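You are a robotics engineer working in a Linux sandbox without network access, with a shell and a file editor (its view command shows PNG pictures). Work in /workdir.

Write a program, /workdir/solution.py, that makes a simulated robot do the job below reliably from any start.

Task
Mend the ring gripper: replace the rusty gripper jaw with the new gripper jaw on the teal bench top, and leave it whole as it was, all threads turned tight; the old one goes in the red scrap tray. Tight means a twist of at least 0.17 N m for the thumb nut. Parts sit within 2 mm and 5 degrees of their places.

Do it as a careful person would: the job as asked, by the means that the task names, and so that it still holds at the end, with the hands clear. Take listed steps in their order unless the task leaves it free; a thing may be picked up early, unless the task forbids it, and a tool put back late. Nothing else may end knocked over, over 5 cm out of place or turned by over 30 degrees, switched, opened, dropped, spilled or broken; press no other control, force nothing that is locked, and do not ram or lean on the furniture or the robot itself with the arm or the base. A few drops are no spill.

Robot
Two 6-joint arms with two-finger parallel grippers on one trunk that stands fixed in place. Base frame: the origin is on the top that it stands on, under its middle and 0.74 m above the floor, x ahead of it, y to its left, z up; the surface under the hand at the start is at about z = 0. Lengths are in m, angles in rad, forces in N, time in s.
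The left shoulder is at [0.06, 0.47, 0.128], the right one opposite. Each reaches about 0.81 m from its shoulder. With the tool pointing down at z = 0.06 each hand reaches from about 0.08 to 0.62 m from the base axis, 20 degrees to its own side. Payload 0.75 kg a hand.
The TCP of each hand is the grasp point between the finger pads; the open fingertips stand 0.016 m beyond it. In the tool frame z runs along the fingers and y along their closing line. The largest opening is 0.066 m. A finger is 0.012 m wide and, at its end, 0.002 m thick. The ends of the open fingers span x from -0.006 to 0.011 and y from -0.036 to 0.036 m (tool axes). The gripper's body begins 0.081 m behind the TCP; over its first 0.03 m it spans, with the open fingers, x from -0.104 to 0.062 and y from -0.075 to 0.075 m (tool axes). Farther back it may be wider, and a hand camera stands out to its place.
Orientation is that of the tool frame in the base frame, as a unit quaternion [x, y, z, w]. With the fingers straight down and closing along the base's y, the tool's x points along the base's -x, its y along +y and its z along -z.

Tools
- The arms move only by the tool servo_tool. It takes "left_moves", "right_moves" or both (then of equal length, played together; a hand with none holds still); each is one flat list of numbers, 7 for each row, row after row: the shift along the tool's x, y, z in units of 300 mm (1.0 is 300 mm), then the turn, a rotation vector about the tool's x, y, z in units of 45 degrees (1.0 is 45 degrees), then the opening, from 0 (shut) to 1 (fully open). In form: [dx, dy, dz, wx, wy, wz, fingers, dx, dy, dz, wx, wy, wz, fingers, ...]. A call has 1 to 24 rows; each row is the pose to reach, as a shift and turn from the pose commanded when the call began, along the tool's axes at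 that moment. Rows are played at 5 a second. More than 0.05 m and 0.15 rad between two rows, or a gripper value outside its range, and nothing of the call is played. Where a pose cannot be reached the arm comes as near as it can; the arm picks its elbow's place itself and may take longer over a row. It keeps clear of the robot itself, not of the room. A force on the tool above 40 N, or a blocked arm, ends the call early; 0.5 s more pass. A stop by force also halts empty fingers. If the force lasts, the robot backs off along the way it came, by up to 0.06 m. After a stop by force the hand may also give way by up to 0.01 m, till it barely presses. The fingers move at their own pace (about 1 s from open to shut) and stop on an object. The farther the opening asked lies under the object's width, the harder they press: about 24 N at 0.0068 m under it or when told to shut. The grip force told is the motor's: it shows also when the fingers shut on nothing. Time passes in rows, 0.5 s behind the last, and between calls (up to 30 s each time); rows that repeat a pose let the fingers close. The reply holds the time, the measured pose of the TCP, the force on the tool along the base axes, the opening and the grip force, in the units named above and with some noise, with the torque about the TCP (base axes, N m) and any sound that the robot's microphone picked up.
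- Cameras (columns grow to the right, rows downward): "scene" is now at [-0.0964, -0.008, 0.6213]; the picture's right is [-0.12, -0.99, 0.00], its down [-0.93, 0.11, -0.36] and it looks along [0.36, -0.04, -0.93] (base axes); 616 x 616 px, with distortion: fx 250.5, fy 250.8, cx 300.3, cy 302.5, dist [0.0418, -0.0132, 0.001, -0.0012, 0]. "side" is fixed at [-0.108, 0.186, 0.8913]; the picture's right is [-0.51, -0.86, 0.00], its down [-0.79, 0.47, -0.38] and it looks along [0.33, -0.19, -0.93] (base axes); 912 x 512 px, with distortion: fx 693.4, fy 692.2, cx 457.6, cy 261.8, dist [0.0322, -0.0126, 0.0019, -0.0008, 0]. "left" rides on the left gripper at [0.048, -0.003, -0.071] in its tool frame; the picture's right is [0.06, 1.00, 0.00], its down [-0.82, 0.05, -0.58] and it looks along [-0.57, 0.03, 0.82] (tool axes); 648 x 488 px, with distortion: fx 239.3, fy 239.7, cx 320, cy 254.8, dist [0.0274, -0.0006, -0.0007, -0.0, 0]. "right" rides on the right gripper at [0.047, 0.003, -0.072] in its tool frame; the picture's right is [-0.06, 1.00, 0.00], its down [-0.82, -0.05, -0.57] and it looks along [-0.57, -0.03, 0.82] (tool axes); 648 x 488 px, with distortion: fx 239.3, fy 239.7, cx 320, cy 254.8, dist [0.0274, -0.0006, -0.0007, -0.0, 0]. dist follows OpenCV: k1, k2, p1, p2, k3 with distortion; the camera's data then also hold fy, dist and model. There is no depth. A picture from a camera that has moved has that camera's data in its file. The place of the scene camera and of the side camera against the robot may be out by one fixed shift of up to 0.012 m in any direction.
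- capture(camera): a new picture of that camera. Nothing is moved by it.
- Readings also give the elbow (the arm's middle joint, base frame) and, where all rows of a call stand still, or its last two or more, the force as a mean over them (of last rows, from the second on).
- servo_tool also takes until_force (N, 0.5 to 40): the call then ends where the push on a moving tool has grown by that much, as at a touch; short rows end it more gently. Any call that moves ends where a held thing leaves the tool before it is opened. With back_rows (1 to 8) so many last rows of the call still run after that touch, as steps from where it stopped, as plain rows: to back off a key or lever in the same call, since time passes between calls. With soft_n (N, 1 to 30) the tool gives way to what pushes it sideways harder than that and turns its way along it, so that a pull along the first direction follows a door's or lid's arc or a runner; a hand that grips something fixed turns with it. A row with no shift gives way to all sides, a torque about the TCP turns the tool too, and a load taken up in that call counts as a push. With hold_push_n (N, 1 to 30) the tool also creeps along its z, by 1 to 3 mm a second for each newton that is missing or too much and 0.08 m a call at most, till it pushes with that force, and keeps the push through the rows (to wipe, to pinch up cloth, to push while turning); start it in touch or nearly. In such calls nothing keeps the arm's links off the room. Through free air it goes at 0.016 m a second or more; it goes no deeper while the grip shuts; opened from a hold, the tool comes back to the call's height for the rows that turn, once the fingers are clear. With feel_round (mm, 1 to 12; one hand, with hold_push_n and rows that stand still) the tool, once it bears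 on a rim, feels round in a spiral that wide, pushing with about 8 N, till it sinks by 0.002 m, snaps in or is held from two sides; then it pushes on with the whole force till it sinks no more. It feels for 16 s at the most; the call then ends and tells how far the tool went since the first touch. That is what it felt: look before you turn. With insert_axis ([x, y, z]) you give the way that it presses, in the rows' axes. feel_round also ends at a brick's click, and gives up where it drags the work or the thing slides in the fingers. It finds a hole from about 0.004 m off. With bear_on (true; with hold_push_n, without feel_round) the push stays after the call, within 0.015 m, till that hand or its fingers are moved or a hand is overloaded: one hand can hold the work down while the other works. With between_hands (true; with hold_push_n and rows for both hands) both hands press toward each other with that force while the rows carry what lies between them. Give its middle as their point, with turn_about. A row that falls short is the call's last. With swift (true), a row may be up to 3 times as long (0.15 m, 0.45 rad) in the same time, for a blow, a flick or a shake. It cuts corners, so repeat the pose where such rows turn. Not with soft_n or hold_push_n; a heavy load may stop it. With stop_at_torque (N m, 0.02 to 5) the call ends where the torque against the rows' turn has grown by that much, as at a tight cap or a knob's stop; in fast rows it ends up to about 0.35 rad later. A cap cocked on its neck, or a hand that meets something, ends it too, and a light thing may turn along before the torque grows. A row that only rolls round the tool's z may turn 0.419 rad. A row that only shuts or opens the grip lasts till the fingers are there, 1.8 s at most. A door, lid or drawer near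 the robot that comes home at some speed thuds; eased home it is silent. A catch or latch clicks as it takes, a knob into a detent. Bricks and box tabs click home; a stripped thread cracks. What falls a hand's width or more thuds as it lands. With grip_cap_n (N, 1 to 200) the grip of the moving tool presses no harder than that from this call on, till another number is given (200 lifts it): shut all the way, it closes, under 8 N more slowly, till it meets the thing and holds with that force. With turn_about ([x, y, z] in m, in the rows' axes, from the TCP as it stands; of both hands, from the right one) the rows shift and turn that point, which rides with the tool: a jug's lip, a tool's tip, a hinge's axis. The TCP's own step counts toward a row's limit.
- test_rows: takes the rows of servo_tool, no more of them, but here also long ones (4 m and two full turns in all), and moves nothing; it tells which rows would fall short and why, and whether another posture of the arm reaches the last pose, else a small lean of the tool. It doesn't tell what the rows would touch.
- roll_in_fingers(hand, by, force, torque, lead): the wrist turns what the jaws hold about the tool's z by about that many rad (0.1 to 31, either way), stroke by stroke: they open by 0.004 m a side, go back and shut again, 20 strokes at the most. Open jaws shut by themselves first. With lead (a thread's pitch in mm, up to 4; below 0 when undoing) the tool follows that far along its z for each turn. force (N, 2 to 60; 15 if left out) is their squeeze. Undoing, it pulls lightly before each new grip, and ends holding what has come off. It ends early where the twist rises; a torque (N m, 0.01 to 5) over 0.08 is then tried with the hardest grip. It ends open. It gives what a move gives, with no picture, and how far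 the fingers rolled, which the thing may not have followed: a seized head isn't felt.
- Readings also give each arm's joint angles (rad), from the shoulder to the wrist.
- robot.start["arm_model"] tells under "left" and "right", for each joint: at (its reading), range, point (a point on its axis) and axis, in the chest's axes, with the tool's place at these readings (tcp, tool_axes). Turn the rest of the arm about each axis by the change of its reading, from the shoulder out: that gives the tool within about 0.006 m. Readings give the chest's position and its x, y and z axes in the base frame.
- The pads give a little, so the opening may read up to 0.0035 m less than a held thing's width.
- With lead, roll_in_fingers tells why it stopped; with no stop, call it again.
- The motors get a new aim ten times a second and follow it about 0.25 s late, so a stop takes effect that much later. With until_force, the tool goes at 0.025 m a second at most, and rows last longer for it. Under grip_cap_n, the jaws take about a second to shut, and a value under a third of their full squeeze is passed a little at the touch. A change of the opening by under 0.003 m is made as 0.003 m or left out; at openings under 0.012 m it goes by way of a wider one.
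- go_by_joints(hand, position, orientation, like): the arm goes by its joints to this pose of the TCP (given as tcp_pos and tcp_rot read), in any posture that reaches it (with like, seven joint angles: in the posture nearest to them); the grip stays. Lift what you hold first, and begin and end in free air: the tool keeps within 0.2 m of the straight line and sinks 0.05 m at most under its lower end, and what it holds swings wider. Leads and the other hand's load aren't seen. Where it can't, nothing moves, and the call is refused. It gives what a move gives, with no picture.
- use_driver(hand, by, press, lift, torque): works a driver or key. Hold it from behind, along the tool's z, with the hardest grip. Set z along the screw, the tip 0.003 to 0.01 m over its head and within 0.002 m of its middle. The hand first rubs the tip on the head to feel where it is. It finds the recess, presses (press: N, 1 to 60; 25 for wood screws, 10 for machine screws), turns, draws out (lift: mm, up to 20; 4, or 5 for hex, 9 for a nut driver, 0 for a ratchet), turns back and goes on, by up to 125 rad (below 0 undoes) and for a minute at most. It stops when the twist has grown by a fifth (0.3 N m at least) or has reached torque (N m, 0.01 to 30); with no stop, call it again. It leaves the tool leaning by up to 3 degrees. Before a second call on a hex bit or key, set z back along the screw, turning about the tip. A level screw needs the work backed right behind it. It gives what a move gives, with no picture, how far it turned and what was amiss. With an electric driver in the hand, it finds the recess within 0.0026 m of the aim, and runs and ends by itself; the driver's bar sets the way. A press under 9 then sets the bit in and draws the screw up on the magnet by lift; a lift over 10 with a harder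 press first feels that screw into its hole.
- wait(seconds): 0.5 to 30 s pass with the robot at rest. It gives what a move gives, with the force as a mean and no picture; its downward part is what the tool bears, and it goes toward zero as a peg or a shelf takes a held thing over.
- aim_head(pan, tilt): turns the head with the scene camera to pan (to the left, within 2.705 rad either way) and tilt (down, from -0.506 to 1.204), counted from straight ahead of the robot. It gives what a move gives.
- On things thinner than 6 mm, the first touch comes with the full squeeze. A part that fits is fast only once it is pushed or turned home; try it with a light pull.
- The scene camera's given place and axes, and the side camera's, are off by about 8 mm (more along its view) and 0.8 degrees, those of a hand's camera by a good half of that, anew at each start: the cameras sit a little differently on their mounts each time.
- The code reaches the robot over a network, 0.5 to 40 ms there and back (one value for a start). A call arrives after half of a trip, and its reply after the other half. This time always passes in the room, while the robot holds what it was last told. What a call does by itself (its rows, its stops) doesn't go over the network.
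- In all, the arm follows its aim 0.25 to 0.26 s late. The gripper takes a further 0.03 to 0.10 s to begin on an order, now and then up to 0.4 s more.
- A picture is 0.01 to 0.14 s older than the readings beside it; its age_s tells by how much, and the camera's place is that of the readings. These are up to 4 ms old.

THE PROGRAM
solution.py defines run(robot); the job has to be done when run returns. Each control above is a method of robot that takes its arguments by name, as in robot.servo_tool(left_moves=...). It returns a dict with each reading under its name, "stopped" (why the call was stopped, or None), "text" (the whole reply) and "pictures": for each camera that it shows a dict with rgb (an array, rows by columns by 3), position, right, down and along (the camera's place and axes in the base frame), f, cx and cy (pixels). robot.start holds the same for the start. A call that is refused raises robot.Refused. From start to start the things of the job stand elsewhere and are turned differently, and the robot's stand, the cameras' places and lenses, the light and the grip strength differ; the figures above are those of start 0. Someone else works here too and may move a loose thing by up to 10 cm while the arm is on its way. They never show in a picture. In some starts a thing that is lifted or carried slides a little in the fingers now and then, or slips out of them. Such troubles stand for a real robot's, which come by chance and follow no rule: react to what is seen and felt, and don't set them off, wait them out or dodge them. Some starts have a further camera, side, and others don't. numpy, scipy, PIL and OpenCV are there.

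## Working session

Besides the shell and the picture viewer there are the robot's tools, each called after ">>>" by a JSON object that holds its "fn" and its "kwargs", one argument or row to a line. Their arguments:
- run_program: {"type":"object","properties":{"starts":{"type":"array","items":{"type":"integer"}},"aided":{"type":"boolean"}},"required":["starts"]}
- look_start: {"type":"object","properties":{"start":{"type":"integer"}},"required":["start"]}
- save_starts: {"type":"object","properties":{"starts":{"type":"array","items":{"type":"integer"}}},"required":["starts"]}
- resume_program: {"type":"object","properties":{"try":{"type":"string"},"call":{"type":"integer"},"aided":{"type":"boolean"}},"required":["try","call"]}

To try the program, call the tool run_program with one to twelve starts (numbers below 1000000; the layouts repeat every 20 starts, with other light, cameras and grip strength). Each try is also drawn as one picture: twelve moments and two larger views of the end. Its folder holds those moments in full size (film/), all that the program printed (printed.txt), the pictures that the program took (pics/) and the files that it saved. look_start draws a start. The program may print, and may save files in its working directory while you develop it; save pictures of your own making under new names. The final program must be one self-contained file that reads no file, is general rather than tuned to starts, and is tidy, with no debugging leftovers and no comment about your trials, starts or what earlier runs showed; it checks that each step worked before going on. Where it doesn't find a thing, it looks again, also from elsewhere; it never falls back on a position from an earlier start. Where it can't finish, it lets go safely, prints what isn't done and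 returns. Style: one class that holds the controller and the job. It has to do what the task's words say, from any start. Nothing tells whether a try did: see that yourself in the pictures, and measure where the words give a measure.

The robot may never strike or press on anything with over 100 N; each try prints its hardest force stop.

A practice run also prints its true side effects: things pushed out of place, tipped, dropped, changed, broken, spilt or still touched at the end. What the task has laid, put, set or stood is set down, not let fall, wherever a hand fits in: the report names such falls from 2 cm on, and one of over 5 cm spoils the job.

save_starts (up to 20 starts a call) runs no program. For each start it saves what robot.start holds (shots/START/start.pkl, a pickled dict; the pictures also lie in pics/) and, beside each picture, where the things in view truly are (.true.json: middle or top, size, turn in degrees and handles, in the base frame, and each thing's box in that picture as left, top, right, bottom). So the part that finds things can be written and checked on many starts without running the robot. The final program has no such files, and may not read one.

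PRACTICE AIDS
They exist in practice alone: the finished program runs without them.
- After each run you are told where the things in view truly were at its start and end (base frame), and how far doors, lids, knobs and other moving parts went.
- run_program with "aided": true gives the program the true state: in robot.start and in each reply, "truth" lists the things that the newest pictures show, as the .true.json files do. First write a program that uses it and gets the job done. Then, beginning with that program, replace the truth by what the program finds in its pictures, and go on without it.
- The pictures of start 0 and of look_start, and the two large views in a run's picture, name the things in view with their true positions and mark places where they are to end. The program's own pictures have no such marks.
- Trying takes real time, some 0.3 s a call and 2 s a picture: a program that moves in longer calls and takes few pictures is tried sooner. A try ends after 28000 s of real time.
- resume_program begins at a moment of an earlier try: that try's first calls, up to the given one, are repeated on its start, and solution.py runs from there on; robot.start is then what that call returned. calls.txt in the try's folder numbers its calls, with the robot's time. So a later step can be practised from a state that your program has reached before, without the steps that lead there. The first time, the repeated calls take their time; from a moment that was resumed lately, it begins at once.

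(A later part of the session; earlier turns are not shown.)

```bash
cd /workdir && sed -n 420,800p job.py
```

```text
def patches(view, mask, area, height):
    """Places, at this height, of the mask's patches with an area in the given range (cm2); thin fringes come last."""
    square = np.ones((3, 3), np.uint8)
    mask = cv2.morphologyEx(mask.astype(np.uint8), cv2.MORPH_CLOSE, square)
    count, labels, stats, centres = cv2.connectedComponentsWithStats(mask)
    if count < 2:
        return []
    places, sizes = on_level(view, centres[1:], height), stats[1:, cv2.CC_STAT_AREA]
    cores = np.bincount(labels[cv2.erode(mask, square) > 0], minlength=count)[1:] + sizes / 20
    scale = (100 * placed(inv(view.pose), places)[:, 2] / view.matrix[0, 0]) ** 2
    within = (sizes * scale > area[0]) & (sizes * scale < area[1]) & (sizes > 8)
    within &= (places[:, 0] > -0.1) & (places[:, 0] < 0.6) & (np.abs(places[:, 1]) < 0.5)
    return list(places[within][np.argsort(-(cores * scale)[within])])


def visible_edges(view, parts, pose, blockers=()):
    """Edge points of rigidly joined parts [(shape, pose within the whole)] that the view should show."""
    eye, rows = view.pose[:3, 3], []
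    for form, within in parts:
        where = pose @ within
        edges = outline(form, placed(inv(where), eye))
        rows.append(np.c_[placed(where, edges[:, :3]), edges[:, 3:6] @ where[:3, :3].T, edges[:, 6]])
    rows = np.vstack(rows)
    rows = rows[in_sight(view, rows[:, :3])]
    for form, where in [(form, pose @ within) for form, within in parts] + list(blockers):
        back = inv(where)
        rows = rows[~hidden(placed(back, rows[:, :3]), placed(back, eye), form)]
    rows = rows[np.unique(pixels(view, rows[:, :3]) // 2.2 @ (1, 1000), return_index=True)[1]]
    spots = pixels(view, rows[:, :3])
    along = pixels(view, rows[:, :3] + 1e-4 * rows[:, 3:6]) - spots
    across = along[:, ::-1] * (-1, 1) / np.maximum(norm(along, axis=1, keepdims=True), 1e-9)
    return Record(points=rows[:, :3], spots=spots, across=across, dark=rows[:, 6])


def find_edges(view, edges, reach):
    """How far across each expected edge the picture's edge lies, and whether there is one."""
    steps = np.arange(-reach - 1, reach + 1.01, 0.5)
    along = edges.across[:, None, ::-1] * (-1, 1)
    rays = edges.spots[:, None] + steps[:, None] * edges.across[:, None]
    profile = sum(cv2.remap(view.tone, (rays + side * along).astype(np.float32), None, cv2.INTER_LINEAR,
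                            borderMode=cv2.BORDER_REPLICATE) for side in (-1, 0, 1)) / 3
    change = profile[:, 2:] - profile[:, :-2]
    strength = norm(change, axis=2)
    middle, steps = strength[:, 1:-1], steps[2:-2]
    peak = (middle >= strength[:, :-2]) & (middle > strength[:, 2:]) & (middle > 0.25)
    peak &= change[:, 1:-1].sum(2) * edges.dark[:, None] >= 0
    score = peak * np.minimum(middle, 1.2) * np.exp(-(steps / reach) ** 2)
    best, row = score.argmax(1), np.arange(len(score))
    before, top, after = strength[row, best], strength[row, best + 1], strength[row, best + 2]
    offset = steps[best] + 0.25 * (before - after) / np.minimum(before - 2 * top + after, -1e-6)
    found = score.max(1) > 0
    return np.where(found, offset, 0), found


def fit_pose(view, parts, guess, doubt, blockers=(), reaches=(5, 3, 2, 2), start=None):
    """Pose of rigidly joined parts that best explains the picture's edges, given a guess and its covariance."""
    pose = guess if start is None else start
    for reach in reaches:
        edges = visible_edges(view, parts, pose, blockers)
        if len(edges.points) < 8:
            return Record(pose=guess, doubt=doubt, share=0.0, count=0)
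        offset, found = find_edges(view, edges, reach)
        pull = np.stack([((pixels(view, edges.points + 1e-5 * axis) - edges.spots) * edges.across).sum(1)
                         for axis in np.eye(3)], 1) / 1e-5
        slope = np.c_[pull, np.cross(edges.points - pose[:3, 3], pull)]
        drift, step = gap(guess, pose), np.zeros(6)
        for scale in (reach / 2, reach / 3, reach / 5, reach / 5):
            weight = found / (1 + ((offset - slope @ step) / scale) ** 2) / 0.7 ** 2
            knowledge = slope.T @ (slope * weight[:, None]) + inv(doubt)
            step = np.linalg.solve(knowledge, slope.T @ (weight * offset) - inv(doubt) @ drift)
        pose = nudged(pose, step)
    matched = found & (np.abs(offset - slope @ step) < np.maximum(0.8, 0.3 * MM * norm(pull, axis=1)))
    return Record(pose=pose, doubt=inv(knowledge), share=matched.mean(), count=int(matched.sum()))


def best_shift(view, edges, reach, border=60):
    """The shift in pixels, within reach, that lays the expected edges best on the picture's, and its score."""
    if view.slopes is None:
        smooth = cv2.GaussianBlur(view.tone, (0, 0), 0.9)
        gx, gy = (cv2.Sobel(smooth, -1, *order) / 8 * ~view.blind[..., None] for order in ((1, 0), (0, 1)))
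        view.slopes = [np.pad(np.clip(norm(c * gx + s * gy, axis=2) - norm(c * gy - s * gx, axis=2), 0, 0.5), border)
                       for c, s in circle(0, 0, 0, 1, 24)[:12, :2].astype(np.float32)]
    score = np.zeros((2 * reach + 1, 2 * reach + 1), np.float32)
    ways = np.round(np.arctan2(edges.across[:, 1], edges.across[:, 0]) / (15 * DEG)).astype(int) % 12
    for (u, v), way in zip(edges.spots.round().astype(int) + border - reach, ways):
        score += view.slopes[way][v:v + 2 * reach + 1, u:u + 2 * reach + 1]
    best = np.unravel_index(score.argmax(), score.shape)
    return np.array(best[::-1]) - reach, score.max() / (len(edges.spots) + 20)


def slid_onto(view, edges, shift):
    """The level move that shifts the edges by so many pixels."""
    middle = edges.spots.mean(0)
    here, there = on_level(view, [middle, middle + shift], edges.points[:, 2].mean())
    return frame(there - here)


def best_fit(view, parts, guesses, doubt, blockers, reach, keep=4):
    """Slides each guess sideways by up to reach pixels onto the picture's edges, and fits the most promising."""
    starts = []
    for guess in guesses:
        edges = visible_edges(view, parts, guess, blockers)
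        if len(edges.points) >= 12:
            shift, score = best_shift(view, edges, reach)
            starts.append((score, slid_onto(view, edges, shift) @ guess))
    starts.sort(key=lambda start: -start[0])
    fits = [fit_pose(view, parts, start, doubt, blockers) for _, start in starts[:keep]]
    return max(fits, key=merit, default=NO_FIT)


def search_widely(view, parts, guess, doubt, blockers):
    """Fits a large, upright thing that may be centimetres and some degrees away from the guess."""
    fits = []
    for start in (guess @ standing(0, 0, 0, yaw) for yaw in np.radians([0, -5, 5])):
        edges = visible_edges(view, parts, start, blockers)
        if len(edges.points) > 60:
            start = slid_onto(view, edges, best_shift(view, edges, 55)[0]) @ start
            fits.append(fit_pose(view, parts, guess, doubt, blockers, (12, 9, 6, 4, 3, 2, 2), start))
    return max(fits, key=merit, default=NO_FIT)


def match_holes(view, form, fit, doubt, blockers, span):
    """A flange's outline tells nothing of its yaw: looks for its holes this far to either side."""
    others = [fit_pose(view, [(form, SAME)], fit.pose @ standing(0, 0, 0, yaw), doubt, blockers, (4, 2, 2))
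              for yaw in np.arange(-span, span, 2.5 * DEG)]
    return better(fit, max(others, key=merit), 0.04)


def merit(fit):
    return fit.share * fit.count / (fit.count + 20)


def better(fit, rival, margin):
    return rival if merit(rival) > merit(fit) + margin else fit


def finger_corners(opening, side):
    return (FINGER + (0, opening / 2, 0)) * (1, side, 1)


def finger_shape(opening):
    edges = []
    for side in (1, -1):
        near, far, top, inner = finger_corners(opening, side) / MM
        edges += [line(near + 0.1 * (top - near), near + 0.75 * (top - near), 14, -side),
                  line(near + 0.2 * (far - near), near + 0.8 * (far - near), 5, side),
                  line(far + 0.05 * (inner - far), inner, 16, side)]
    return shape(edges)


def mask_fingers(view, tool, opening):
    """Marks the part of a hand camera's picture that the fingers may cover."""
    mask = np.zeros(view.blind.shape, np.uint8)
    for side in (1, -1):
        near, far, top, inner = pixels(view, placed(tool, finger_corners(opening, side)))
        shoulder = near + 0.62 * (top - near)
        beyond = (side * 900, -25)
        polygon = [near, shoulder, shoulder + beyond, shoulder + (side * 900, 600), far + 4 * (inner - far), far]
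        cv2.fillPoly(mask, [np.round(polygon).astype(np.int32)], 1)
    view.blind, view.tool, view.opening = cv2.dilate(mask, np.ones((7, 7), np.uint8)) > 0, tool, opening


def find_mast(view):
    """Pose of the mast's foot, by its outline against the bench."""
    bench = Record(**vars(view))
    bench.tone = cv2.GaussianBlur(np.dstack([2 * tinted(view, 'teal')] * 3).astype(np.float32), (0, 0), 0.7)
    bench.slopes = None
    fit = best_fit(bench, [(MAST_FOOT, SAME)], [SAME], spread((0.01, 0.01, 0.002), 0.1 * DEG), MAST[1:], 12)
    return standing(*fit.pose[:2, 3]) if fit.share > 0.6 else SAME


def find_leaflet(view, known):
    """Pose of the leaflet's foot line: the nearest long, straight border between the bench and paper."""
    xs, ys = np.arange(0.1, 0.7, 2.5 * MM), np.arange(-0.5, 0.5, 5 * MM)
    grid = np.stack(np.broadcast_arrays(xs[None], ys[:, None], 0.0), -1)
    bench, unknown = shown(view, tinted(view, 'teal'), grid), shown(view, known, grid)
    paper = shown(view, tinted(view, 'steel'), grid) & ~unknown
    border = grid[:, :-34][(bench | unknown)[:, :-34] & ~bench[:, 1:-33] & paper[:, 2:-32] & ~paper[:, :-34]
                           & ~np.any([bench[:, i:i - 34] for i in range(2, 34)], 0)]
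    lines = []
    for yaw in np.radians(np.arange(-45, 46)):
        ahead, along, _ = placed(standing(0, 0, 0, -yaw), border).T
        for distance in np.arange(0.1, 0.7, 4 * MM):
            on_line = np.sort(along[np.abs(ahead - distance) < 5 * MM])
            if len(on_line) > 25:
                lines.append((len(on_line), distance, yaw, on_line[1], on_line[-2]))
    if not lines:
        return None
    nearest = min(one[1] for one in lines)
    _, distance, yaw, low, high = max(one for one in lines if one[1] < nearest + 0.03)
    return standing(0, 0, 0, yaw) @ frame((distance, (low + high) / 2, 0), (0, LEAFLET_LEAN, 0))


# ---- Arm kinematics ---------------------------------------------------------------------------
def forward(arm, angles):
    """Tool pose that the motors report at these angles, and its derivative by them."""
    pose, axes, points = np.eye(4), [], []
    for axis, point, change in zip(arm.axes, arm.points, angles - arm.rest_angles):
        axes.append(pose[:3, :3] @ axis)
        points.append(placed(pose, point))
        joint = frame(turn=axis * change)
        joint[:3, 3] = point - joint[:3, :3] @ point
        pose = pose @ joint
    pose = pose @ arm.rest_pose
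    return pose, np.vstack([np.cross(axes, pose[:3, 3] - np.array(points)).T, np.transpose(axes)])


def inverse(arm, goal, angles):
    """Angles near the given ones at which the motors report goal, or None."""
    angles = np.array(angles, float)
    for _ in range(30):
        pose, slope = forward(arm, angles)
        miss = gap(pose, goal)
        if np.abs(miss).max() < 2e-5:
            return angles
        step = np.linalg.solve(slope.T @ slope + 1e-6 * np.eye(6), slope.T @ miss)
        angles += step * min(1.0, 0.4 / np.abs(step).max())
    return None


def true_tool(arm, angles):
    """Where the tool really is at these joint readings, by what has been learnt about the arm."""
    return arm.shift @ arm.base @ forward(arm, angles + arm.offsets)[0]


def angles_for(arm, goal, spare=0.03):
    """Joint readings that put the tool truly at goal, elbow up and this far within the limits, or None."""
    goal = inv(arm.shift @ arm.base) @ goal
    angles = arm.rest_angles.copy()
    ahead, aim = arm.rest_pose[:2, 3] - arm.points[0, :2], goal[:2, 3] - arm.points[0, :2]
    angles[0] += arm.axes[0, 2] * wrapped(np.arctan2(aim[1], aim[0]) - np.arctan2(ahead[1], ahead[0]))
    angles[1:5] = 0.4, 1.3, 0.0, 1.45
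    pose, slope = forward(arm, angles)
    angles[5] += slope[5, 5] * wrapped(np.arctan2(goal[1, 1], goal[0, 1]) - np.arctan2(pose[1, 1], pose[0, 1]))
    angles = inverse(arm, goal, angles)
    if angles is None:
        return None
    angles = wrapped(angles - arm.offsets)
    within = (angles > arm.limits[:, 0] + spare).all() and (angles < arm.limits[:, 1] - spare).all()
    return angles if within and abs(angles[3]) < 1.3 and angles[4] > 0.3 else None


def straight_path(arm, angles, goal):
    """Joint angles along which the tool goes in a straight line to goal, or None."""
    end = angles_for(arm, goal)
    if end is None:
        return None
    start, path = true_tool(arm, angles)[:3, 3], []
    count = int(max(norm(goal[:3, 3] - start) / (25 * MM), np.abs(end - angles).max() / 0.3))
    for part in np.arange(1, count + 1) / (count + 1):
        between = angles + (end - angles) * part
        pose = true_tool(arm, between)
        pose[:3, 3] = start + (goal[:3, 3] - start) * part
        straight = inverse(arm, inv(arm.shift @ arm.base) @ pose, between + arm.offsets)
        path.append(between if straight is None else straight - arm.offsets)
    return path + [end]


def slope_at(arm, point=(0, 0, 0)):
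    """How a point of the tool shifts and turns with each joint."""
    slope = np.kron(np.eye(2), arm.base[:3, :3]) @ forward(arm, arm.angles + arm.offsets)[1]
    slope[:3] += np.cross(slope[3:].T, true_tool(arm, arm.angles)[:3, :3] @ point).T
    return slope


def fine_step(arm, miss, tolerance, point):
    """The joint step that best makes up for a miss; joints scatter, so it uses only those that help more than that."""
    slope, miss = slope_at(arm, point) / tolerance[:, None], miss / tolerance
    scatter = norm(slope, axis=0) * JERK
    options = []
    for chosen in map(list, itertools.product((False, True), repeat=6)):
        if any(chosen):
            step = np.zeros(6)
            step[chosen] = np.linalg.lstsq(slope[:, chosen], miss, rcond=None)[0]
            options.append((norm(miss - slope @ step) ** 2 + norm(scatter[chosen]) ** 2, step))
    return min(options, key=lambda option: option[0])[1]


def fell_short(reply):
    return bool(reply['stopped']) or 'out of reach' in reply['text']


def hand_balls(opening, load=None):
    """Balls (place in the tool's frame, radius) that stand for the hand and for what it holds."""
    finger = FINGER_BALLS + (0, opening / 2, 0, 0)
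    corners = placed(load.held, load.kind.form.corners) if load else np.zeros((0, 3))
    return np.vstack([HAND_BALLS, finger, finger * (1, -1, 1, 1), np.c_[corners, np.zeros(len(corners))]])


def room(tool, balls, solids):
    """How far the balls keep from the solids [(shape, pose)]."""
    return min((distance_to(form, placed(inv(pose) @ tool, balls[:, :3])) - balls[:, 3]).min() for form, pose in solids)


def raised(tool, balls, level):
    """The tool pose lifted till all the balls are above level."""
    return lifted(tool, max(0, level - (placed(tool, balls[:, :3])[:, 2] - balls[:, 3]).min()))


class RingGripperRepair:
    """The controller of both arms and the job they do."""

    def __init__(self, robot):
        self.robot = robot
        self.arms = [self.make_arm(hand) for hand in HANDS]
        self.read(robot.start)
        for arm in self.arms:
            arm.aim = arm.angles
        self.fixture, self.scene_mount, self.bench = SAME, SAME, None
        self.furniture = MAST + [(SHOULDER, standing(*arm.points[0, :2])) for arm in self.arms]
        self.nuts = [thing(f'thumb nut {i}', NUT, 'brass', standing(*stud, NUT_SEAT))
                     for i, stud in enumerate(STUDS, 1)]
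        self.ring = thing('guard ring', RING, 'orange', standing(0, 0, RING_SEAT))
        self.cover = thing('jaw cover', COVER, 'steel', standing(0, 0, COVER_SEAT))
        self.jaws = [thing('jaw', JAW, 'steel', standing(0, 0, JAW_SEAT, slot) @ frame((JAW_RADIUS, 0, 0)))
                     for slot in SLOTS]
        self.rusty_jaw, self.new_jaw = None, thing('new jaw', JAW, 'steel')
        self.tray = thing('scrap tray', TRAY, 'red')
        self.things = [*self.nuts, self.ring, self.cover, *self.jaws, self.new_jaw, self.tray]

    # ---- The job --------------------------------------------------------------------------------
    def run(self):
        steps = [('find the ring gripper', self.prepare)]
        steps += [(f'take off the {part.name}', partial(self.take_off, part))
                  for part in (*self.nuts, self.ring, self.cover)]
        steps += [('find the rusty jaw', self.find_rust), ('put the rusty jaw in the tray', self.scrap)]
        steps += [('fit the new jaw', partial(self.fit, self.new_jaw)), ('check the jaws', self.check_jaws)]
        steps += [(f'fit the {part.name}', partial(self.fit, part)) for part in (self.cover, self.ring)]
        steps += [(f'screw on the {nut.name}', partial(self.screw_on, nut)) for nut in self.nuts]
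        steps += [('check the ring gripper', self.check_whole)]
        while steps and self.attempt(*steps[0]):
            steps.pop(0)
        self.attempt('get the hands clear', self.finish)
        print('Not done: ' + '; '.join(name for name, _ in steps) if steps else 'The ring gripper is mended.')

    def attempt(self, name, step, tries=16):
        for _ in range(tries):
            try:
                self.loosen_empty_hand()
                step()
                return True
            except Exception as trouble:
                print(f'Trying to {name}: {trouble}')
        return False

    def prepare(self):
        for self.arm in self.arms:
            self.go(self.parking())
        self.survey()
        self.arm = min(self.arms, key=lambda arm: norm(arm.points[0, :2] - self.fixture[:2, 3]))
        self.use(self.arm)

    def take_off(self, part):
        if part.state == 'lost':
            self.find(part)
        if part.kind is NUT and part.state in ('home', 'threaded'):
            self.unscrew(part)
        if part.state != 'held' and centre_of(part.kind.form, part.pose)[2] > 45 * MM:
            self.fetch(part)
        if part.state == 'held':
            self.put_aside(part)

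    def find_rust(self):
        for yaw in (None, 0, 120 * DEG, -120 * DEG):
            view = self.visit(self.fixture[:3, 3] + (0, 0, COVER_SEAT), yaw)
            rust = tinted(view, 'rust')
            shares = [rust[covered(view, [(JAW.form, jaw.pose)]) & ~view.blind].sum() for jaw in self.jaws]
            if view.located and max(shares) > 150 + 3 * sorted(shares)[1]:
                self.rusty_jaw = self.jaws[int(np.argmax(shares))]
                self.rusty_jaw.name, self.rusty_jaw.tint = 'rusty jaw', 'rust'
                self.new_jaw.seat = self.rusty_jaw.seat
                return
        raise Trouble('no jaw looks rustier than the others')

    def scrap(self):
        jaw, tray = self.rusty_jaw, self.tray
        for part in (tray, jaw):
            if part.state == 'lost':
                self.find(part)
        if not self.in_tray(jaw) or jaw.fallen and self.ways(jaw, JAW.grips + JAW.pinches, [jaw.pose], 1 * MM):
```

```bash
cd /workdir && sed -n 800,1240p job.py
```

```text
        if not self.in_tray(jaw) or jaw.fallen and self.ways(jaw, JAW.grips + JAW.pinches, [jaw.pose], 1 * MM):
            goal = self.bring(jaw, [standing(*placed(tray.pose, (x * MM, 0, 0))[:2], TRAY_FLOOR, yaw)
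                                    for x in (0, 25, -25) for yaw in np.arange(8) * TURN / 8])
            self.travel(lifted(goal, HOVER) @ inv(jaw.held))
            self.confirm(self.look(), tray)
            self.set_down(goal)
            self.confirm(self.leave(jaw), jaw)
        view = self.visit(tray.pose[:3, 3])
        self.confirm(view, tray)
        self.confirm(view, jaw)
        if not self.in_tray(jaw):
            raise Trouble('the rusty jaw is not in the tray')

    def in_tray(self, part):
        place = placed(inv(self.tray.pose), centre_of(part.kind.form, part.pose))
        return part.state == 'loose' and (np.abs(place) < np.array([60, 45, 36]) * MM).all()

    def fit(self, part):
        seat = self.fixture @ part.seat
        self.bring(part, [seat])
        self.insert(part, seat)
        self.set_down(seat)
        self.look()
        if part.pose[2, 3] > seat[2, 3] + 3.5 * MM:
            raise Trouble(f'the {part.name} sticks above its seat')
        self.check_seat(self.leave(part), part)

    def check_seat(self, view, part):
        """Goes by the majority of three views, from different sides, on whether a part sits in its place."""
        seat, votes = self.fixture @ part.seat, [self.sits(view, part)]
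        for yaw in heading(self.tool()) + np.radians([90, -90]):
            if len(votes) < 2 or votes[0] != votes[1]:
                view = self.visit(seat[:3, 3], yaw)
                votes.append(self.sits(view, part))
        if not votes[-1]:
            self.confirm(view, part)
            raise Trouble(f'the {part.name} does not sit in its place')
        part.state, part.pose = 'home', seat

    def sits(self, view, part):
        fit = fit_pose(view, [(part.kind.form, SAME)], self.fixture @ part.seat, np.diag(part.kind.play ** 2),
                       self.solids(part), (3, 2, 2))
        return view.located and fit.share > 0.6 and fit.count > 15

    def out_of_place(self, parts):
        """Those of the parts that are not seen in their seats from any side."""
        for yaw in heading(self.tool()) + np.radians([0, 120, -120]):
            if parts:
                view = self.visit(self.fixture[:3, 3] + (0, 0, parts[0].seat[2, 3] + 20 * MM), yaw)
                parts = [part for part in parts if not self.sits(view, part)]
        return parts

    def check_jaws(self):
        """Puts back any jaw that was knocked out of its slot while another one was handled."""
        jaws = [jaw for jaw in (*self.jaws, self.new_jaw) if jaw is not self.rusty_jaw]
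        for jaw in jaws:
            if jaw.state != 'home':
                self.fit(jaw)
        for jaw in self.out_of_place(jaws)[:1]:
            jaw.state = 'lost'
            raise Trouble('a jaw is not in its slot')

    def check_whole(self):
        for part in self.out_of_place([*self.nuts, self.ring])[:1]:
            raise Trouble(f'the {part.name} is not seen in its place')

    def finish(self):
        if self.arm.load:
            self.put_aside(self.arm.load)
        self.travel(self.parking())

    # ---- Nuts -----------------------------------------------------------------------------------
    def unscrew(self, nut):
        """Turns a nut off, stroke by stroke, and ends holding it."""
        first, last = self.wrist_span(nut)
        left = THREAD - self.reach_nut(nut, first)
        if left > 3 * PITCH:
            if all(self.wrench(nut, first, last, 1, SEATING_TORQUE)):
                raise Trouble(f'the {nut.name} does not come loose')
            left -= 0.3 * PITCH
        for _ in range(40):
            stroke = last - first
            if left > 0.6 * stroke * PITCH / TURN:
                stroke = min(stroke, left / PITCH * TURN - stroke / 2)
            self.grip_nut(nut, first)
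            self.roll(stroke)
            left -= stroke / TURN * PITCH
            nut.pose = lifted(self.fixture @ nut.seat, min(THREAD - left, THREAD))
            if left < 2 * PITCH and self.comes_off(nut, 1 + max(-left / PITCH, 0) / 2):
                self.lift()
                return
            self.let_go(NUT_OPENING)
            if left < -2 * PITCH:
                break
        raise Trouble(f'the {nut.name} does not come off')

    def screw_on(self, nut):
        if nut.state != 'threaded':
            self.bring(nut, [self.fixture @ nut.seat @ standing(0, 0, 0, yaw) for yaw in np.arange(12) * TURN / 12])
        first, last = self.wrist_span(nut)
        if nut.state == 'held':
            self.start_thread(nut, first, last)
            left = THREAD - (last - first) / TURN * PITCH
        else:
            left = self.reach_nut(nut, last) - 0.6 * MM
        while left > -3 * PITCH:
            stroke = min(last - first, max(left, 0) / PITCH * TURN + 1.7)
            self.grip_nut(nut, last)
            met_seat = self.roll(-stroke, stop_at_torque=SEATING_TORQUE)['stopped']
            self.let_go(NUT_OPENING)
            left -= stroke / TURN * PITCH
            nut.pose = lifted(self.fixture @ nut.seat, max(left, 0))
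            if (met_seat or left < -1.5 * PITCH) and self.tighten(nut, first, last):
                nut.pose = self.fixture @ nut.seat
                return self.check_seat(self.leave(nut, 'threaded'), nut)
        raise Trouble(f'the {nut.name} does not get tight')

    def start_thread(self, nut, first, last):
        """Sets the held nut on its stud and turns it till a light pull no longer lifts it."""
        self.insert(nut, standing(*(self.fixture @ nut.seat)[:3, 3], last - heading(inv(nut.held))))
        self.roll(first - last)
        if self.comes_off(nut):
            self.lift()
            self.put_aside(nut)
            raise Trouble(f'the thread of the {nut.name} did not take')
        self.let_go(NUT_OPENING)
        nut.state = 'threaded'

    def tighten(self, nut, first, last):
        """Twists a nut to the full torque, or as hard as the fingers can; tells whether it has met its seat."""
        if not next(self.wrench(nut, first, last, -1, SEATING_TORQUE)):
            return False
        if not any(self.wrench(nut, first, last, -1, TIGHT_TORQUE)):
            print(f'The fingers slip on the {nut.name} below {TIGHT_TORQUE} N m; it is as tight as they can turn it.')
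        return True

    def wrench(self, nut, first, last, way, torque):
        """Yields, time and again, whether a slow twist at a nut rises to torque, and works at the nut in between.

        The wrist swings back at a stop, so each twist ends with a push that has none. The strokes in between are quick,
        and as the pads' edges bite better than their flats, they move toward these till the nut begins to slide out.
        The hand faces along the line from the shoulder, in which the arm gives way least.
        """
        x, y = (self.fixture @ nut.seat)[:2, 3] - self.arm.points[0, :2]
        middle, ahead = (first + last) / 2, 2 * MM
        yaw = np.clip(middle + wrapped(np.arctan2(y, x) - middle, np.pi), first + 0.6, last - 0.6)
        for strokes in (0, 0, 2, 3, 4, 4, 4, 5):
            for _ in range(strokes):
                self.grip_nut(nut, yaw - 0.4 * way, ahead, SQUEEZE)
                self.roll(0.8 * way)
                slid_out = self.arm.opening < nut.hold.width - 0.6 * MM
                ahead = max(ahead + (1.2 if slid_out else -0.8) * MM, -3 * MM)
                self.set_fingers(NUT_OPENING)
            self.grip_nut(nut, yaw - 0.6 * way, 2 * MM, SQUEEZE)
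            reached = self.roll(0.8 * way, 0.1, stop_at_torque=torque)['stopped']
            self.roll(0.4 * way)
            self.set_fingers(NUT_OPENING)
            yield bool(reached)

    def wrist_span(self, nut):
        """The first and last heading of the longest turn that the hand has room for over a nut's stud."""
        step, balls = TURN / 36, hand_balls(NUT_OPENING)
        free = [self.access(self.arm, self.over_nut(nut, i * step, 0), balls, nut) > MARGIN for i in range(36)]
        runs = [(len(list(itertools.takewhile(bool, np.roll(free, -i)))), i) for i in range(36)]
        length, start = max(runs)
        if length < 10:
            raise Trouble(f'there is no room to turn the {nut.name}')
        return start * step, (start + length - 1) * step

    def over_nut(self, nut, yaw, ahead):
        return pointing_down(np.r_[(self.fixture @ nut.seat)[:2, 3], NUT_GRIP], yaw) @ frame((-ahead, 0, 0))

    def reach_nut(self, nut, yaw):
        """Brings the open fingers down round a nut on its stud; returns how high it stands over its seat."""
        tool, seat = self.over_nut(nut, yaw, 1 * MM), self.fixture @ nut.seat
        height = np.clip(nut.pose[2, 3] - seat[2, 3], 0, THREAD)
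        self.set_fingers(NUT_OPENING)
        self.travel(lifted(tool, 35 * MM))
        self.confirm(self.look(), nut)
        if not self.over_seat(nut, nut.pose, 4 * MM):
            nut.state = 'loose'
            raise Trouble(f'the {nut.name} is not on its stud')
        nut.pose = lifted(seat, height)
        self.lower(tool)
        self.look()
        nut.state = 'threaded'
        return height

    def grip_nut(self, nut, yaw, ahead=1 * MM, opening=0):
        arm, tool = self.arm, self.over_nut(nut, yaw, ahead)
        angles = angles_for(arm, tool)
        if angles is None:
            raise Trouble(f'the wrist does not reach round the {nut.name}')
        self.roll((angles[5] - arm.angles[5]) * np.sign(slope_at(arm)[5, 5]))
        self.trim(tool, tolerances(0.9, 1.8, 1.2, 4))
        self.grip(nut, NUT.grips[0], opening)

    def comes_off(self, nut, effort=1):
        """Pulls lightly at the gripped nut, and tells whether it follows."""
        before, angles, reach = self.tool(), self.arm.angles, abs(slope_at(self.arm)[2, 1])
        for pull, least in ((2 * GIVE, 0.45 * MM), (3.2 * GIVE, 2 * MM)):
            self.dip(angles, -effort * pull * reach)
            if self.tool()[2, 3] < before[2, 3] + least:
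                return False
        if nut.state != 'held':
            nut.pose = lifted(self.fixture @ nut.seat, THREAD)
            self.take(nut, before)
        return True

    # ---- Handling parts -------------------------------------------------------------------------
    def bring(self, part, goals):
        """Gets a part into a hand that can take it to one of the goals, if need be by way of the bench."""
        wanted = self.ways(part, part.kind.grips, goals[:1] if part.kind is NUT else goals, MARGIN)
        for _ in range(6):
            if part.state != 'held':
                self.fetch(part, wanted)
            balls = hand_balls(part.hold.opening, part)
            for goal in goals if self.well_held(part) else ():
                if self.access(self.arm, goal @ inv(part.held), balls, part) > MARGIN / 2:
                    return goal
            self.put_aside(part, wanted)
        raise Trouble(f'no grip takes the {part.name} to its place')

    def well_held(self, part):
        miss = gap(part.held, inv(part.hold.pose))
        if part.kind is NUT:
            straight = norm(miss[:2]) < 2.5 * MM and norm(part.held[:2, 2]) < 4 * DEG
        else:
            straight = norm(miss[:2]) < 6 * MM and norm(miss[3:]) < 12 * DEG
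        return part.seen and part.hold.rank == 0 and straight and abs(miss[2]) < 7 * MM

    def gripping(self, part, pose, hold):
        """The tool pose of a hold on a part, with the finger tips kept off what the part lies on."""
        floor = placed(pose, part.kind.form.corners)[:, 2].min()
        return raised(pose @ hold.pose, hand_balls(hold.opening), floor + 1.5 * MM)

    def ways(self, part, holds, poses, margin):
        """The pairs of arm and hold that keep this margin at one of these poses of a part; the best come first."""
        ways = []
        for arm, hold in itertools.product(self.arms, holds):
            spare, tool = max(((self.access(arm, tool, hand_balls(hold.opening), part), tool) for tool in
                               (self.gripping(part, pose, hold) for pose in poses)), key=lambda one: one[0])
            if spare > margin:
                wound = angles_for(arm, tool)[5] * arm.axes[5, 2] * (part.kind is NUT)
                stretch = max(norm(tool[:2, 3] - arm.points[0, :2]) - np.mean(REACH), 0)
                ease = min(spare, 2 * MARGIN) + (3 * (arm is self.arm) + wound) * MM - stretch / 10
                ways.append(Record(arm=arm, hold=hold, order=(spare < 1 * MM, hold.rank, -ease)))
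        return sorted(ways, key=lambda way: way.order)

    def fetch(self, part, wanted=()):
        """Picks a part up; after a few misses it is measured afresh."""
        if part.state == 'lost' or part.state == 'loose' and part.misses % 3 == 2:
            self.find(part)
        way = self.choose_way(part, wanted)
        hold, part.misses = way.hold, part.misses + 1
        self.use(way.arm)
        self.set_fingers(hold.opening)
        self.travel(lifted(self.gripping(part, part.pose, hold), HOVER))
        self.confirm(self.look(), part)
        if self.access(way.arm, self.gripping(part, part.pose, hold), hand_balls(hold.opening), part) < -3.5 * MM:
            raise Trouble(f'the {part.name} lies out of the reach of the fingers')
        self.lower(self.gripping(part, part.pose, hold))
        self.confirm(self.look(), part)
        self.trim(self.gripping(part, part.pose, hold), tolerances(0.7, 1.5, 1, 1.2))
        self.grip(part, hold)
        part.misses, part.decoys = 0, []
        if part.kind is not NUT or not self.over_seat(part, part.pose, 4 * MM):
            self.take(part, self.tool())
        elif not self.comes_off(part):
            part.state = 'threaded'
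            raise Trouble(f'the {part.name} is still on its thread')
        self.lift()

    def choose_way(self, part, wanted):
        """One of the wanted ways to pick a part up if there is one, and another way after every second miss."""
        def order(way):
            useful = any(way.arm is one.arm and way.hold is one.hold for one in wanted)
            return way.order[0], not useful, useful and way.arm is not wanted[0].arm

        ways = sorted(self.ways(part, part.kind.grips + part.kind.pinches, [part.pose], -2.5 * MM), key=order)
        lies_free = part.state == 'loose' and not self.over_seat(part, part.pose, 12 * MM)
        if lies_free and (part.misses > 3 or len(ways) < 2):
            ways[2:2] = self.ways(part, snatches(part.kind.form, part.pose), [part.pose], 0)[:2]
        if not ways:
            self.rule_out(part)
            raise Trouble(f'no hand gets at the {part.name}')
        return ways[part.misses // 2 % len(ways)]

    def grip(self, part, hold, opening=0):
        self.set_fingers(opening)
        if abs(self.arm.opening - hold.width) > hold.slack:
            if self.arm.opening < 3 * MM:
                self.rule_out(part)
            raise Trouble(f'the fingers did not shut on the {part.name}')
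        part.hold = hold

    def take(self, part, tool):
        self.arm.load, part.state = part, 'held'
        part.held = part.gripped = inv(tool) @ part.pose
        self.bench |= norm(BENCH_GRID - centre_of(part.kind.form, part.pose), axis=2) < 55 * MM

    def lift(self):
        self.go(lifted(self.tool(), 25 * MM), pace=5 * MM)
        self.look()

    def put_aside(self, part, wanted=()):
        """Sets the held part down on the bench, as upright as it can, and if possible where it can be taken again."""
        takers = [way.arm for way in wanted[:1] if tilt_of(self.laid(part, 0)) < SLANT]
        good = (goal for arms, margin in itertools.product((takers, []), (2 * MARGIN, MARGIN / 2))
                for goal in self.resting_poses(part, arms, margin) if self.can_retake(part, goal, wanted, margin))
        goal = next(itertools.chain(good, self.resting_poses(part, [], 1 * MM)), None)
        if goal is None:
            raise Trouble(f'there is no room for the {part.name} on the bench')
        self.bench &= norm(BENCH_GRID - centre_of(part.kind.form, goal) * (1, 1, 0), axis=2) > 5 * MM
        self.travel(lifted(goal, HOVER) @ inv(part.held))
        self.look()
        self.set_down(goal)
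        self.confirm(self.leave(part), part)

    def resting_poses(self, part, takers, margin):
        """Poses on free pieces of the bench to which the held part can be brought, within reach of the takers."""
        arm, balls = self.arm, hand_balls(part.hold.opening + 12 * MM, part)
        poses = [self.laid(part, yaw) for yaw in heading(self.tool()) + np.arange(8) * TURN / 8]
        for place in self.free_places(part.kind.space, [arm] + takers):
            goals = [frame(place) @ pose for pose in poses]
            goals = [goal for goal in goals if self.access(arm, goal @ inv(part.held), balls, part) > margin]
            yield from sorted(goals, key=lambda goal: abs(angles_for(arm, goal @ inv(part.held))[5] - arm.angles[5]))

    def laid(self, part, yaw):
        """The most upright pose in which the held part can be laid on the bench by a hand with about this heading."""
        pose = pointing_down((0, 0, 0), yaw) @ part.held
        tilts = [tilt for tilt in part.kind.tilts if abs(tilt - tilt_of(pose)) < LEAN] or [tilt_of(pose)]
        return grounded(part.kind.form, tipped(pose, tilts[0]))

    def can_retake(self, part, pose, wanted, margin):
        if tilt_of(pose) > SLANT:
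            righting = [hold for hold in part.kind.pinches if hold.rank * DEG < tilt_of(pose) - SLANT]
            rolls = circle(0, 0, 0, margin, 4)[:, :3]
            return all(self.ways(part, righting, [frame(roll) @ pose], margin) for roll in rolls)
        return not wanted or any(self.access(way.arm, pose @ way.hold.pose, hand_balls(way.hold.opening), part) > margin
                                 for way in wanted)

    def set_down(self, goal):
        """Lowers the held part till it rests at goal."""
        self.lower(self.before_landing(goal, CLEAR + 1 * MM))
        self.land(self.arm.load.pose[2, 3] - goal[2, 3] + 2.5 * MM)

    def leave(self, part, state='loose'):
        """Lets go of a part, draws back and takes a look."""
        self.let_go(part.hold.opening + 10 * MM)
        part.state, part.fallen = state, False
        self.go(lifted(self.tool(), 35 * MM), pace=12 * MM)
        return self.look()

    def insert(self, part, seat):
        """Feels the held part past the heights at which it may stick, measuring it anew before each touch."""
        self.travel(lifted(seat, 40 * MM) @ inv(part.held))
        self.look()
        for catch in part.kind.catches:
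            goal = lifted(seat, catch)
            self.lower(self.before_landing(goal, CLEAR))
            for attempt in range(16):
                spiral = np.sqrt(max(attempt - 1, 0)) * np.array([np.cos(2.4 * attempt), np.sin(2.4 * attempt), 0])
                self.line_up(frame(0.25 * MM * spiral) @ goal)
                if not self.well_held(part):
                    raise Trouble(f'the {part.name} has slid in the fingers')
                self.land(CLEAR + 3.5 * MM)
                if part.pose[2, 3] < goal[2, 3] - 1.6 * MM:
                    self.look()
                    if part.pose[2, 3] < goal[2, 3] - 1 * MM:
                        break
                self.dip(self.arm.angles, -CLEAR - 1 * MM)
            else:
                raise Trouble(f'the {part.name} does not go in')

    def line_up(self, goal):
        """Brings the held part to where a short landing takes it to goal."""
        part = self.arm.load
        for _ in range(3):
            if not self.look().located:
                raise Trouble('the ring gripper does not show in the picture')
            tool, point = self.before_landing(goal, CLEAR), part.held[:3, 3]
            if self.trim(tool, part.kind.tolerance, point, tries=0):
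                return
            self.trim(tool, part.kind.tolerance, point)

    def before_landing(self, goal, height):
        """The tool pose from which the shoulder alone lowers the held part by height to goal."""
        held = self.arm.load.held
        way = slope_at(self.arm, held[:3, 3])[:, 1]
        return nudged(goal, way * height / way[2]) @ inv(held)

    # ---- Finding things -------------------------------------------------------------------------
    def survey(self):
        """Finds the ring gripper, the bare bench and what stands round it with the scene camera."""
        parts = self.assembly()
        for aim in (None, (0, 1.2), (0.7, 1.1), (-0.7, 1.1), (0, 0.8)):
            if aim:
                self.read(self.robot.aim_head(pan=aim[0], tilt=aim[1]))
            view = self.scene_view()
            places = patches(view, tinted(view, 'orange'), (15, 200), RING_SEAT)
            guesses = [standing(*place[:2], 0, yaw) for place in places for yaw in np.arange(36) * TURN / 36]
            fit = best_fit(view, parts, guesses, spread((0.01, 0.01, 0.008), np.radians((0.8, 0.8, 8))), (), 8, 6)
            if fit.share > 0.62:
                break
        else:
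            raise Trouble('the ring gripper is nowhere to be seen')
        given, level = view.pose, standing(*fit.pose[:2, 3], 0, yaw_of(fit.pose))
        view.pose = level @ inv(fit.pose) @ view.pose
        centring = inv(find_mast(view))
        view.pose, self.fixture = centring @ view.pose, centring @ level
        self.scene_mount = self.scene_mount @ inv(given) @ view.pose
        for part in self.things:
            if part.state == 'home':
                part.pose = self.fixture @ part.seat
        self.bench = shown(view, cv2.medianBlur(tinted(view, 'teal').astype(np.uint8), 5) > 0, BENCH_GRID)
        self.discover(view, self.tray)
        wall = standing(BENCH_GRID[0, self.bench.sum(0) > 10, 0].max() + 5 * MM, 0)
        leaflet = find_leaflet(view, covered(view, self.solids(), 3))
        self.furniture = self.furniture[:4] + [(WALL, wall)] + ([] if leaflet is None else [(LEAFLET, leaflet)])

    def scene_view(self):
        view = make_view(self.robot.capture(camera='scene')['pictures']['scene'])
        view.pose = view.pose @ self.scene_mount
        return view

    def free_places(self, space, arms):
        """Places of bare bench, this wide around; first those near the hand and in easy reach of the arms."""
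        bare = cv2.distanceTransform(np.pad(self.bench, 1).astype(np.uint8), cv2.DIST_L2, 5)[1:-1, 1:-1] * 10 * MM
        places = BENCH_GRID[::2, ::2][bare[::2, ::2] > space]
        for form, pose in self.solids(self.arm.load):
            places = places[distance_to(form, placed(inv(pose), places * (1, 1, 0) + (0, 0, pose[2, 3]))) > space]
        strain = np.array([np.abs(norm(places[:, :2] - arm.points[0, :2], axis=1) - np.mean(REACH)) for arm in arms])
        cost = sum(norm(places[:, :2] - pose[:2, 3], axis=1) for pose in (self.tool(), self.fixture))
        cost += 4 * np.maximum(strain - 60 * MM, 0).sum(0) + 4 * np.maximum(0.06 - places[:, 0], 0)
        cost += 4 * np.maximum(0.17 - norm(places, axis=1), 0)
        return [places[i] for i in np.argsort(cost) if strain[:, i].max() < np.ptp(REACH) / 2]

    def find(self, part):
        """Looks for a thing where it was last, then where its colour shows, then all over the bench."""
        def places():
```

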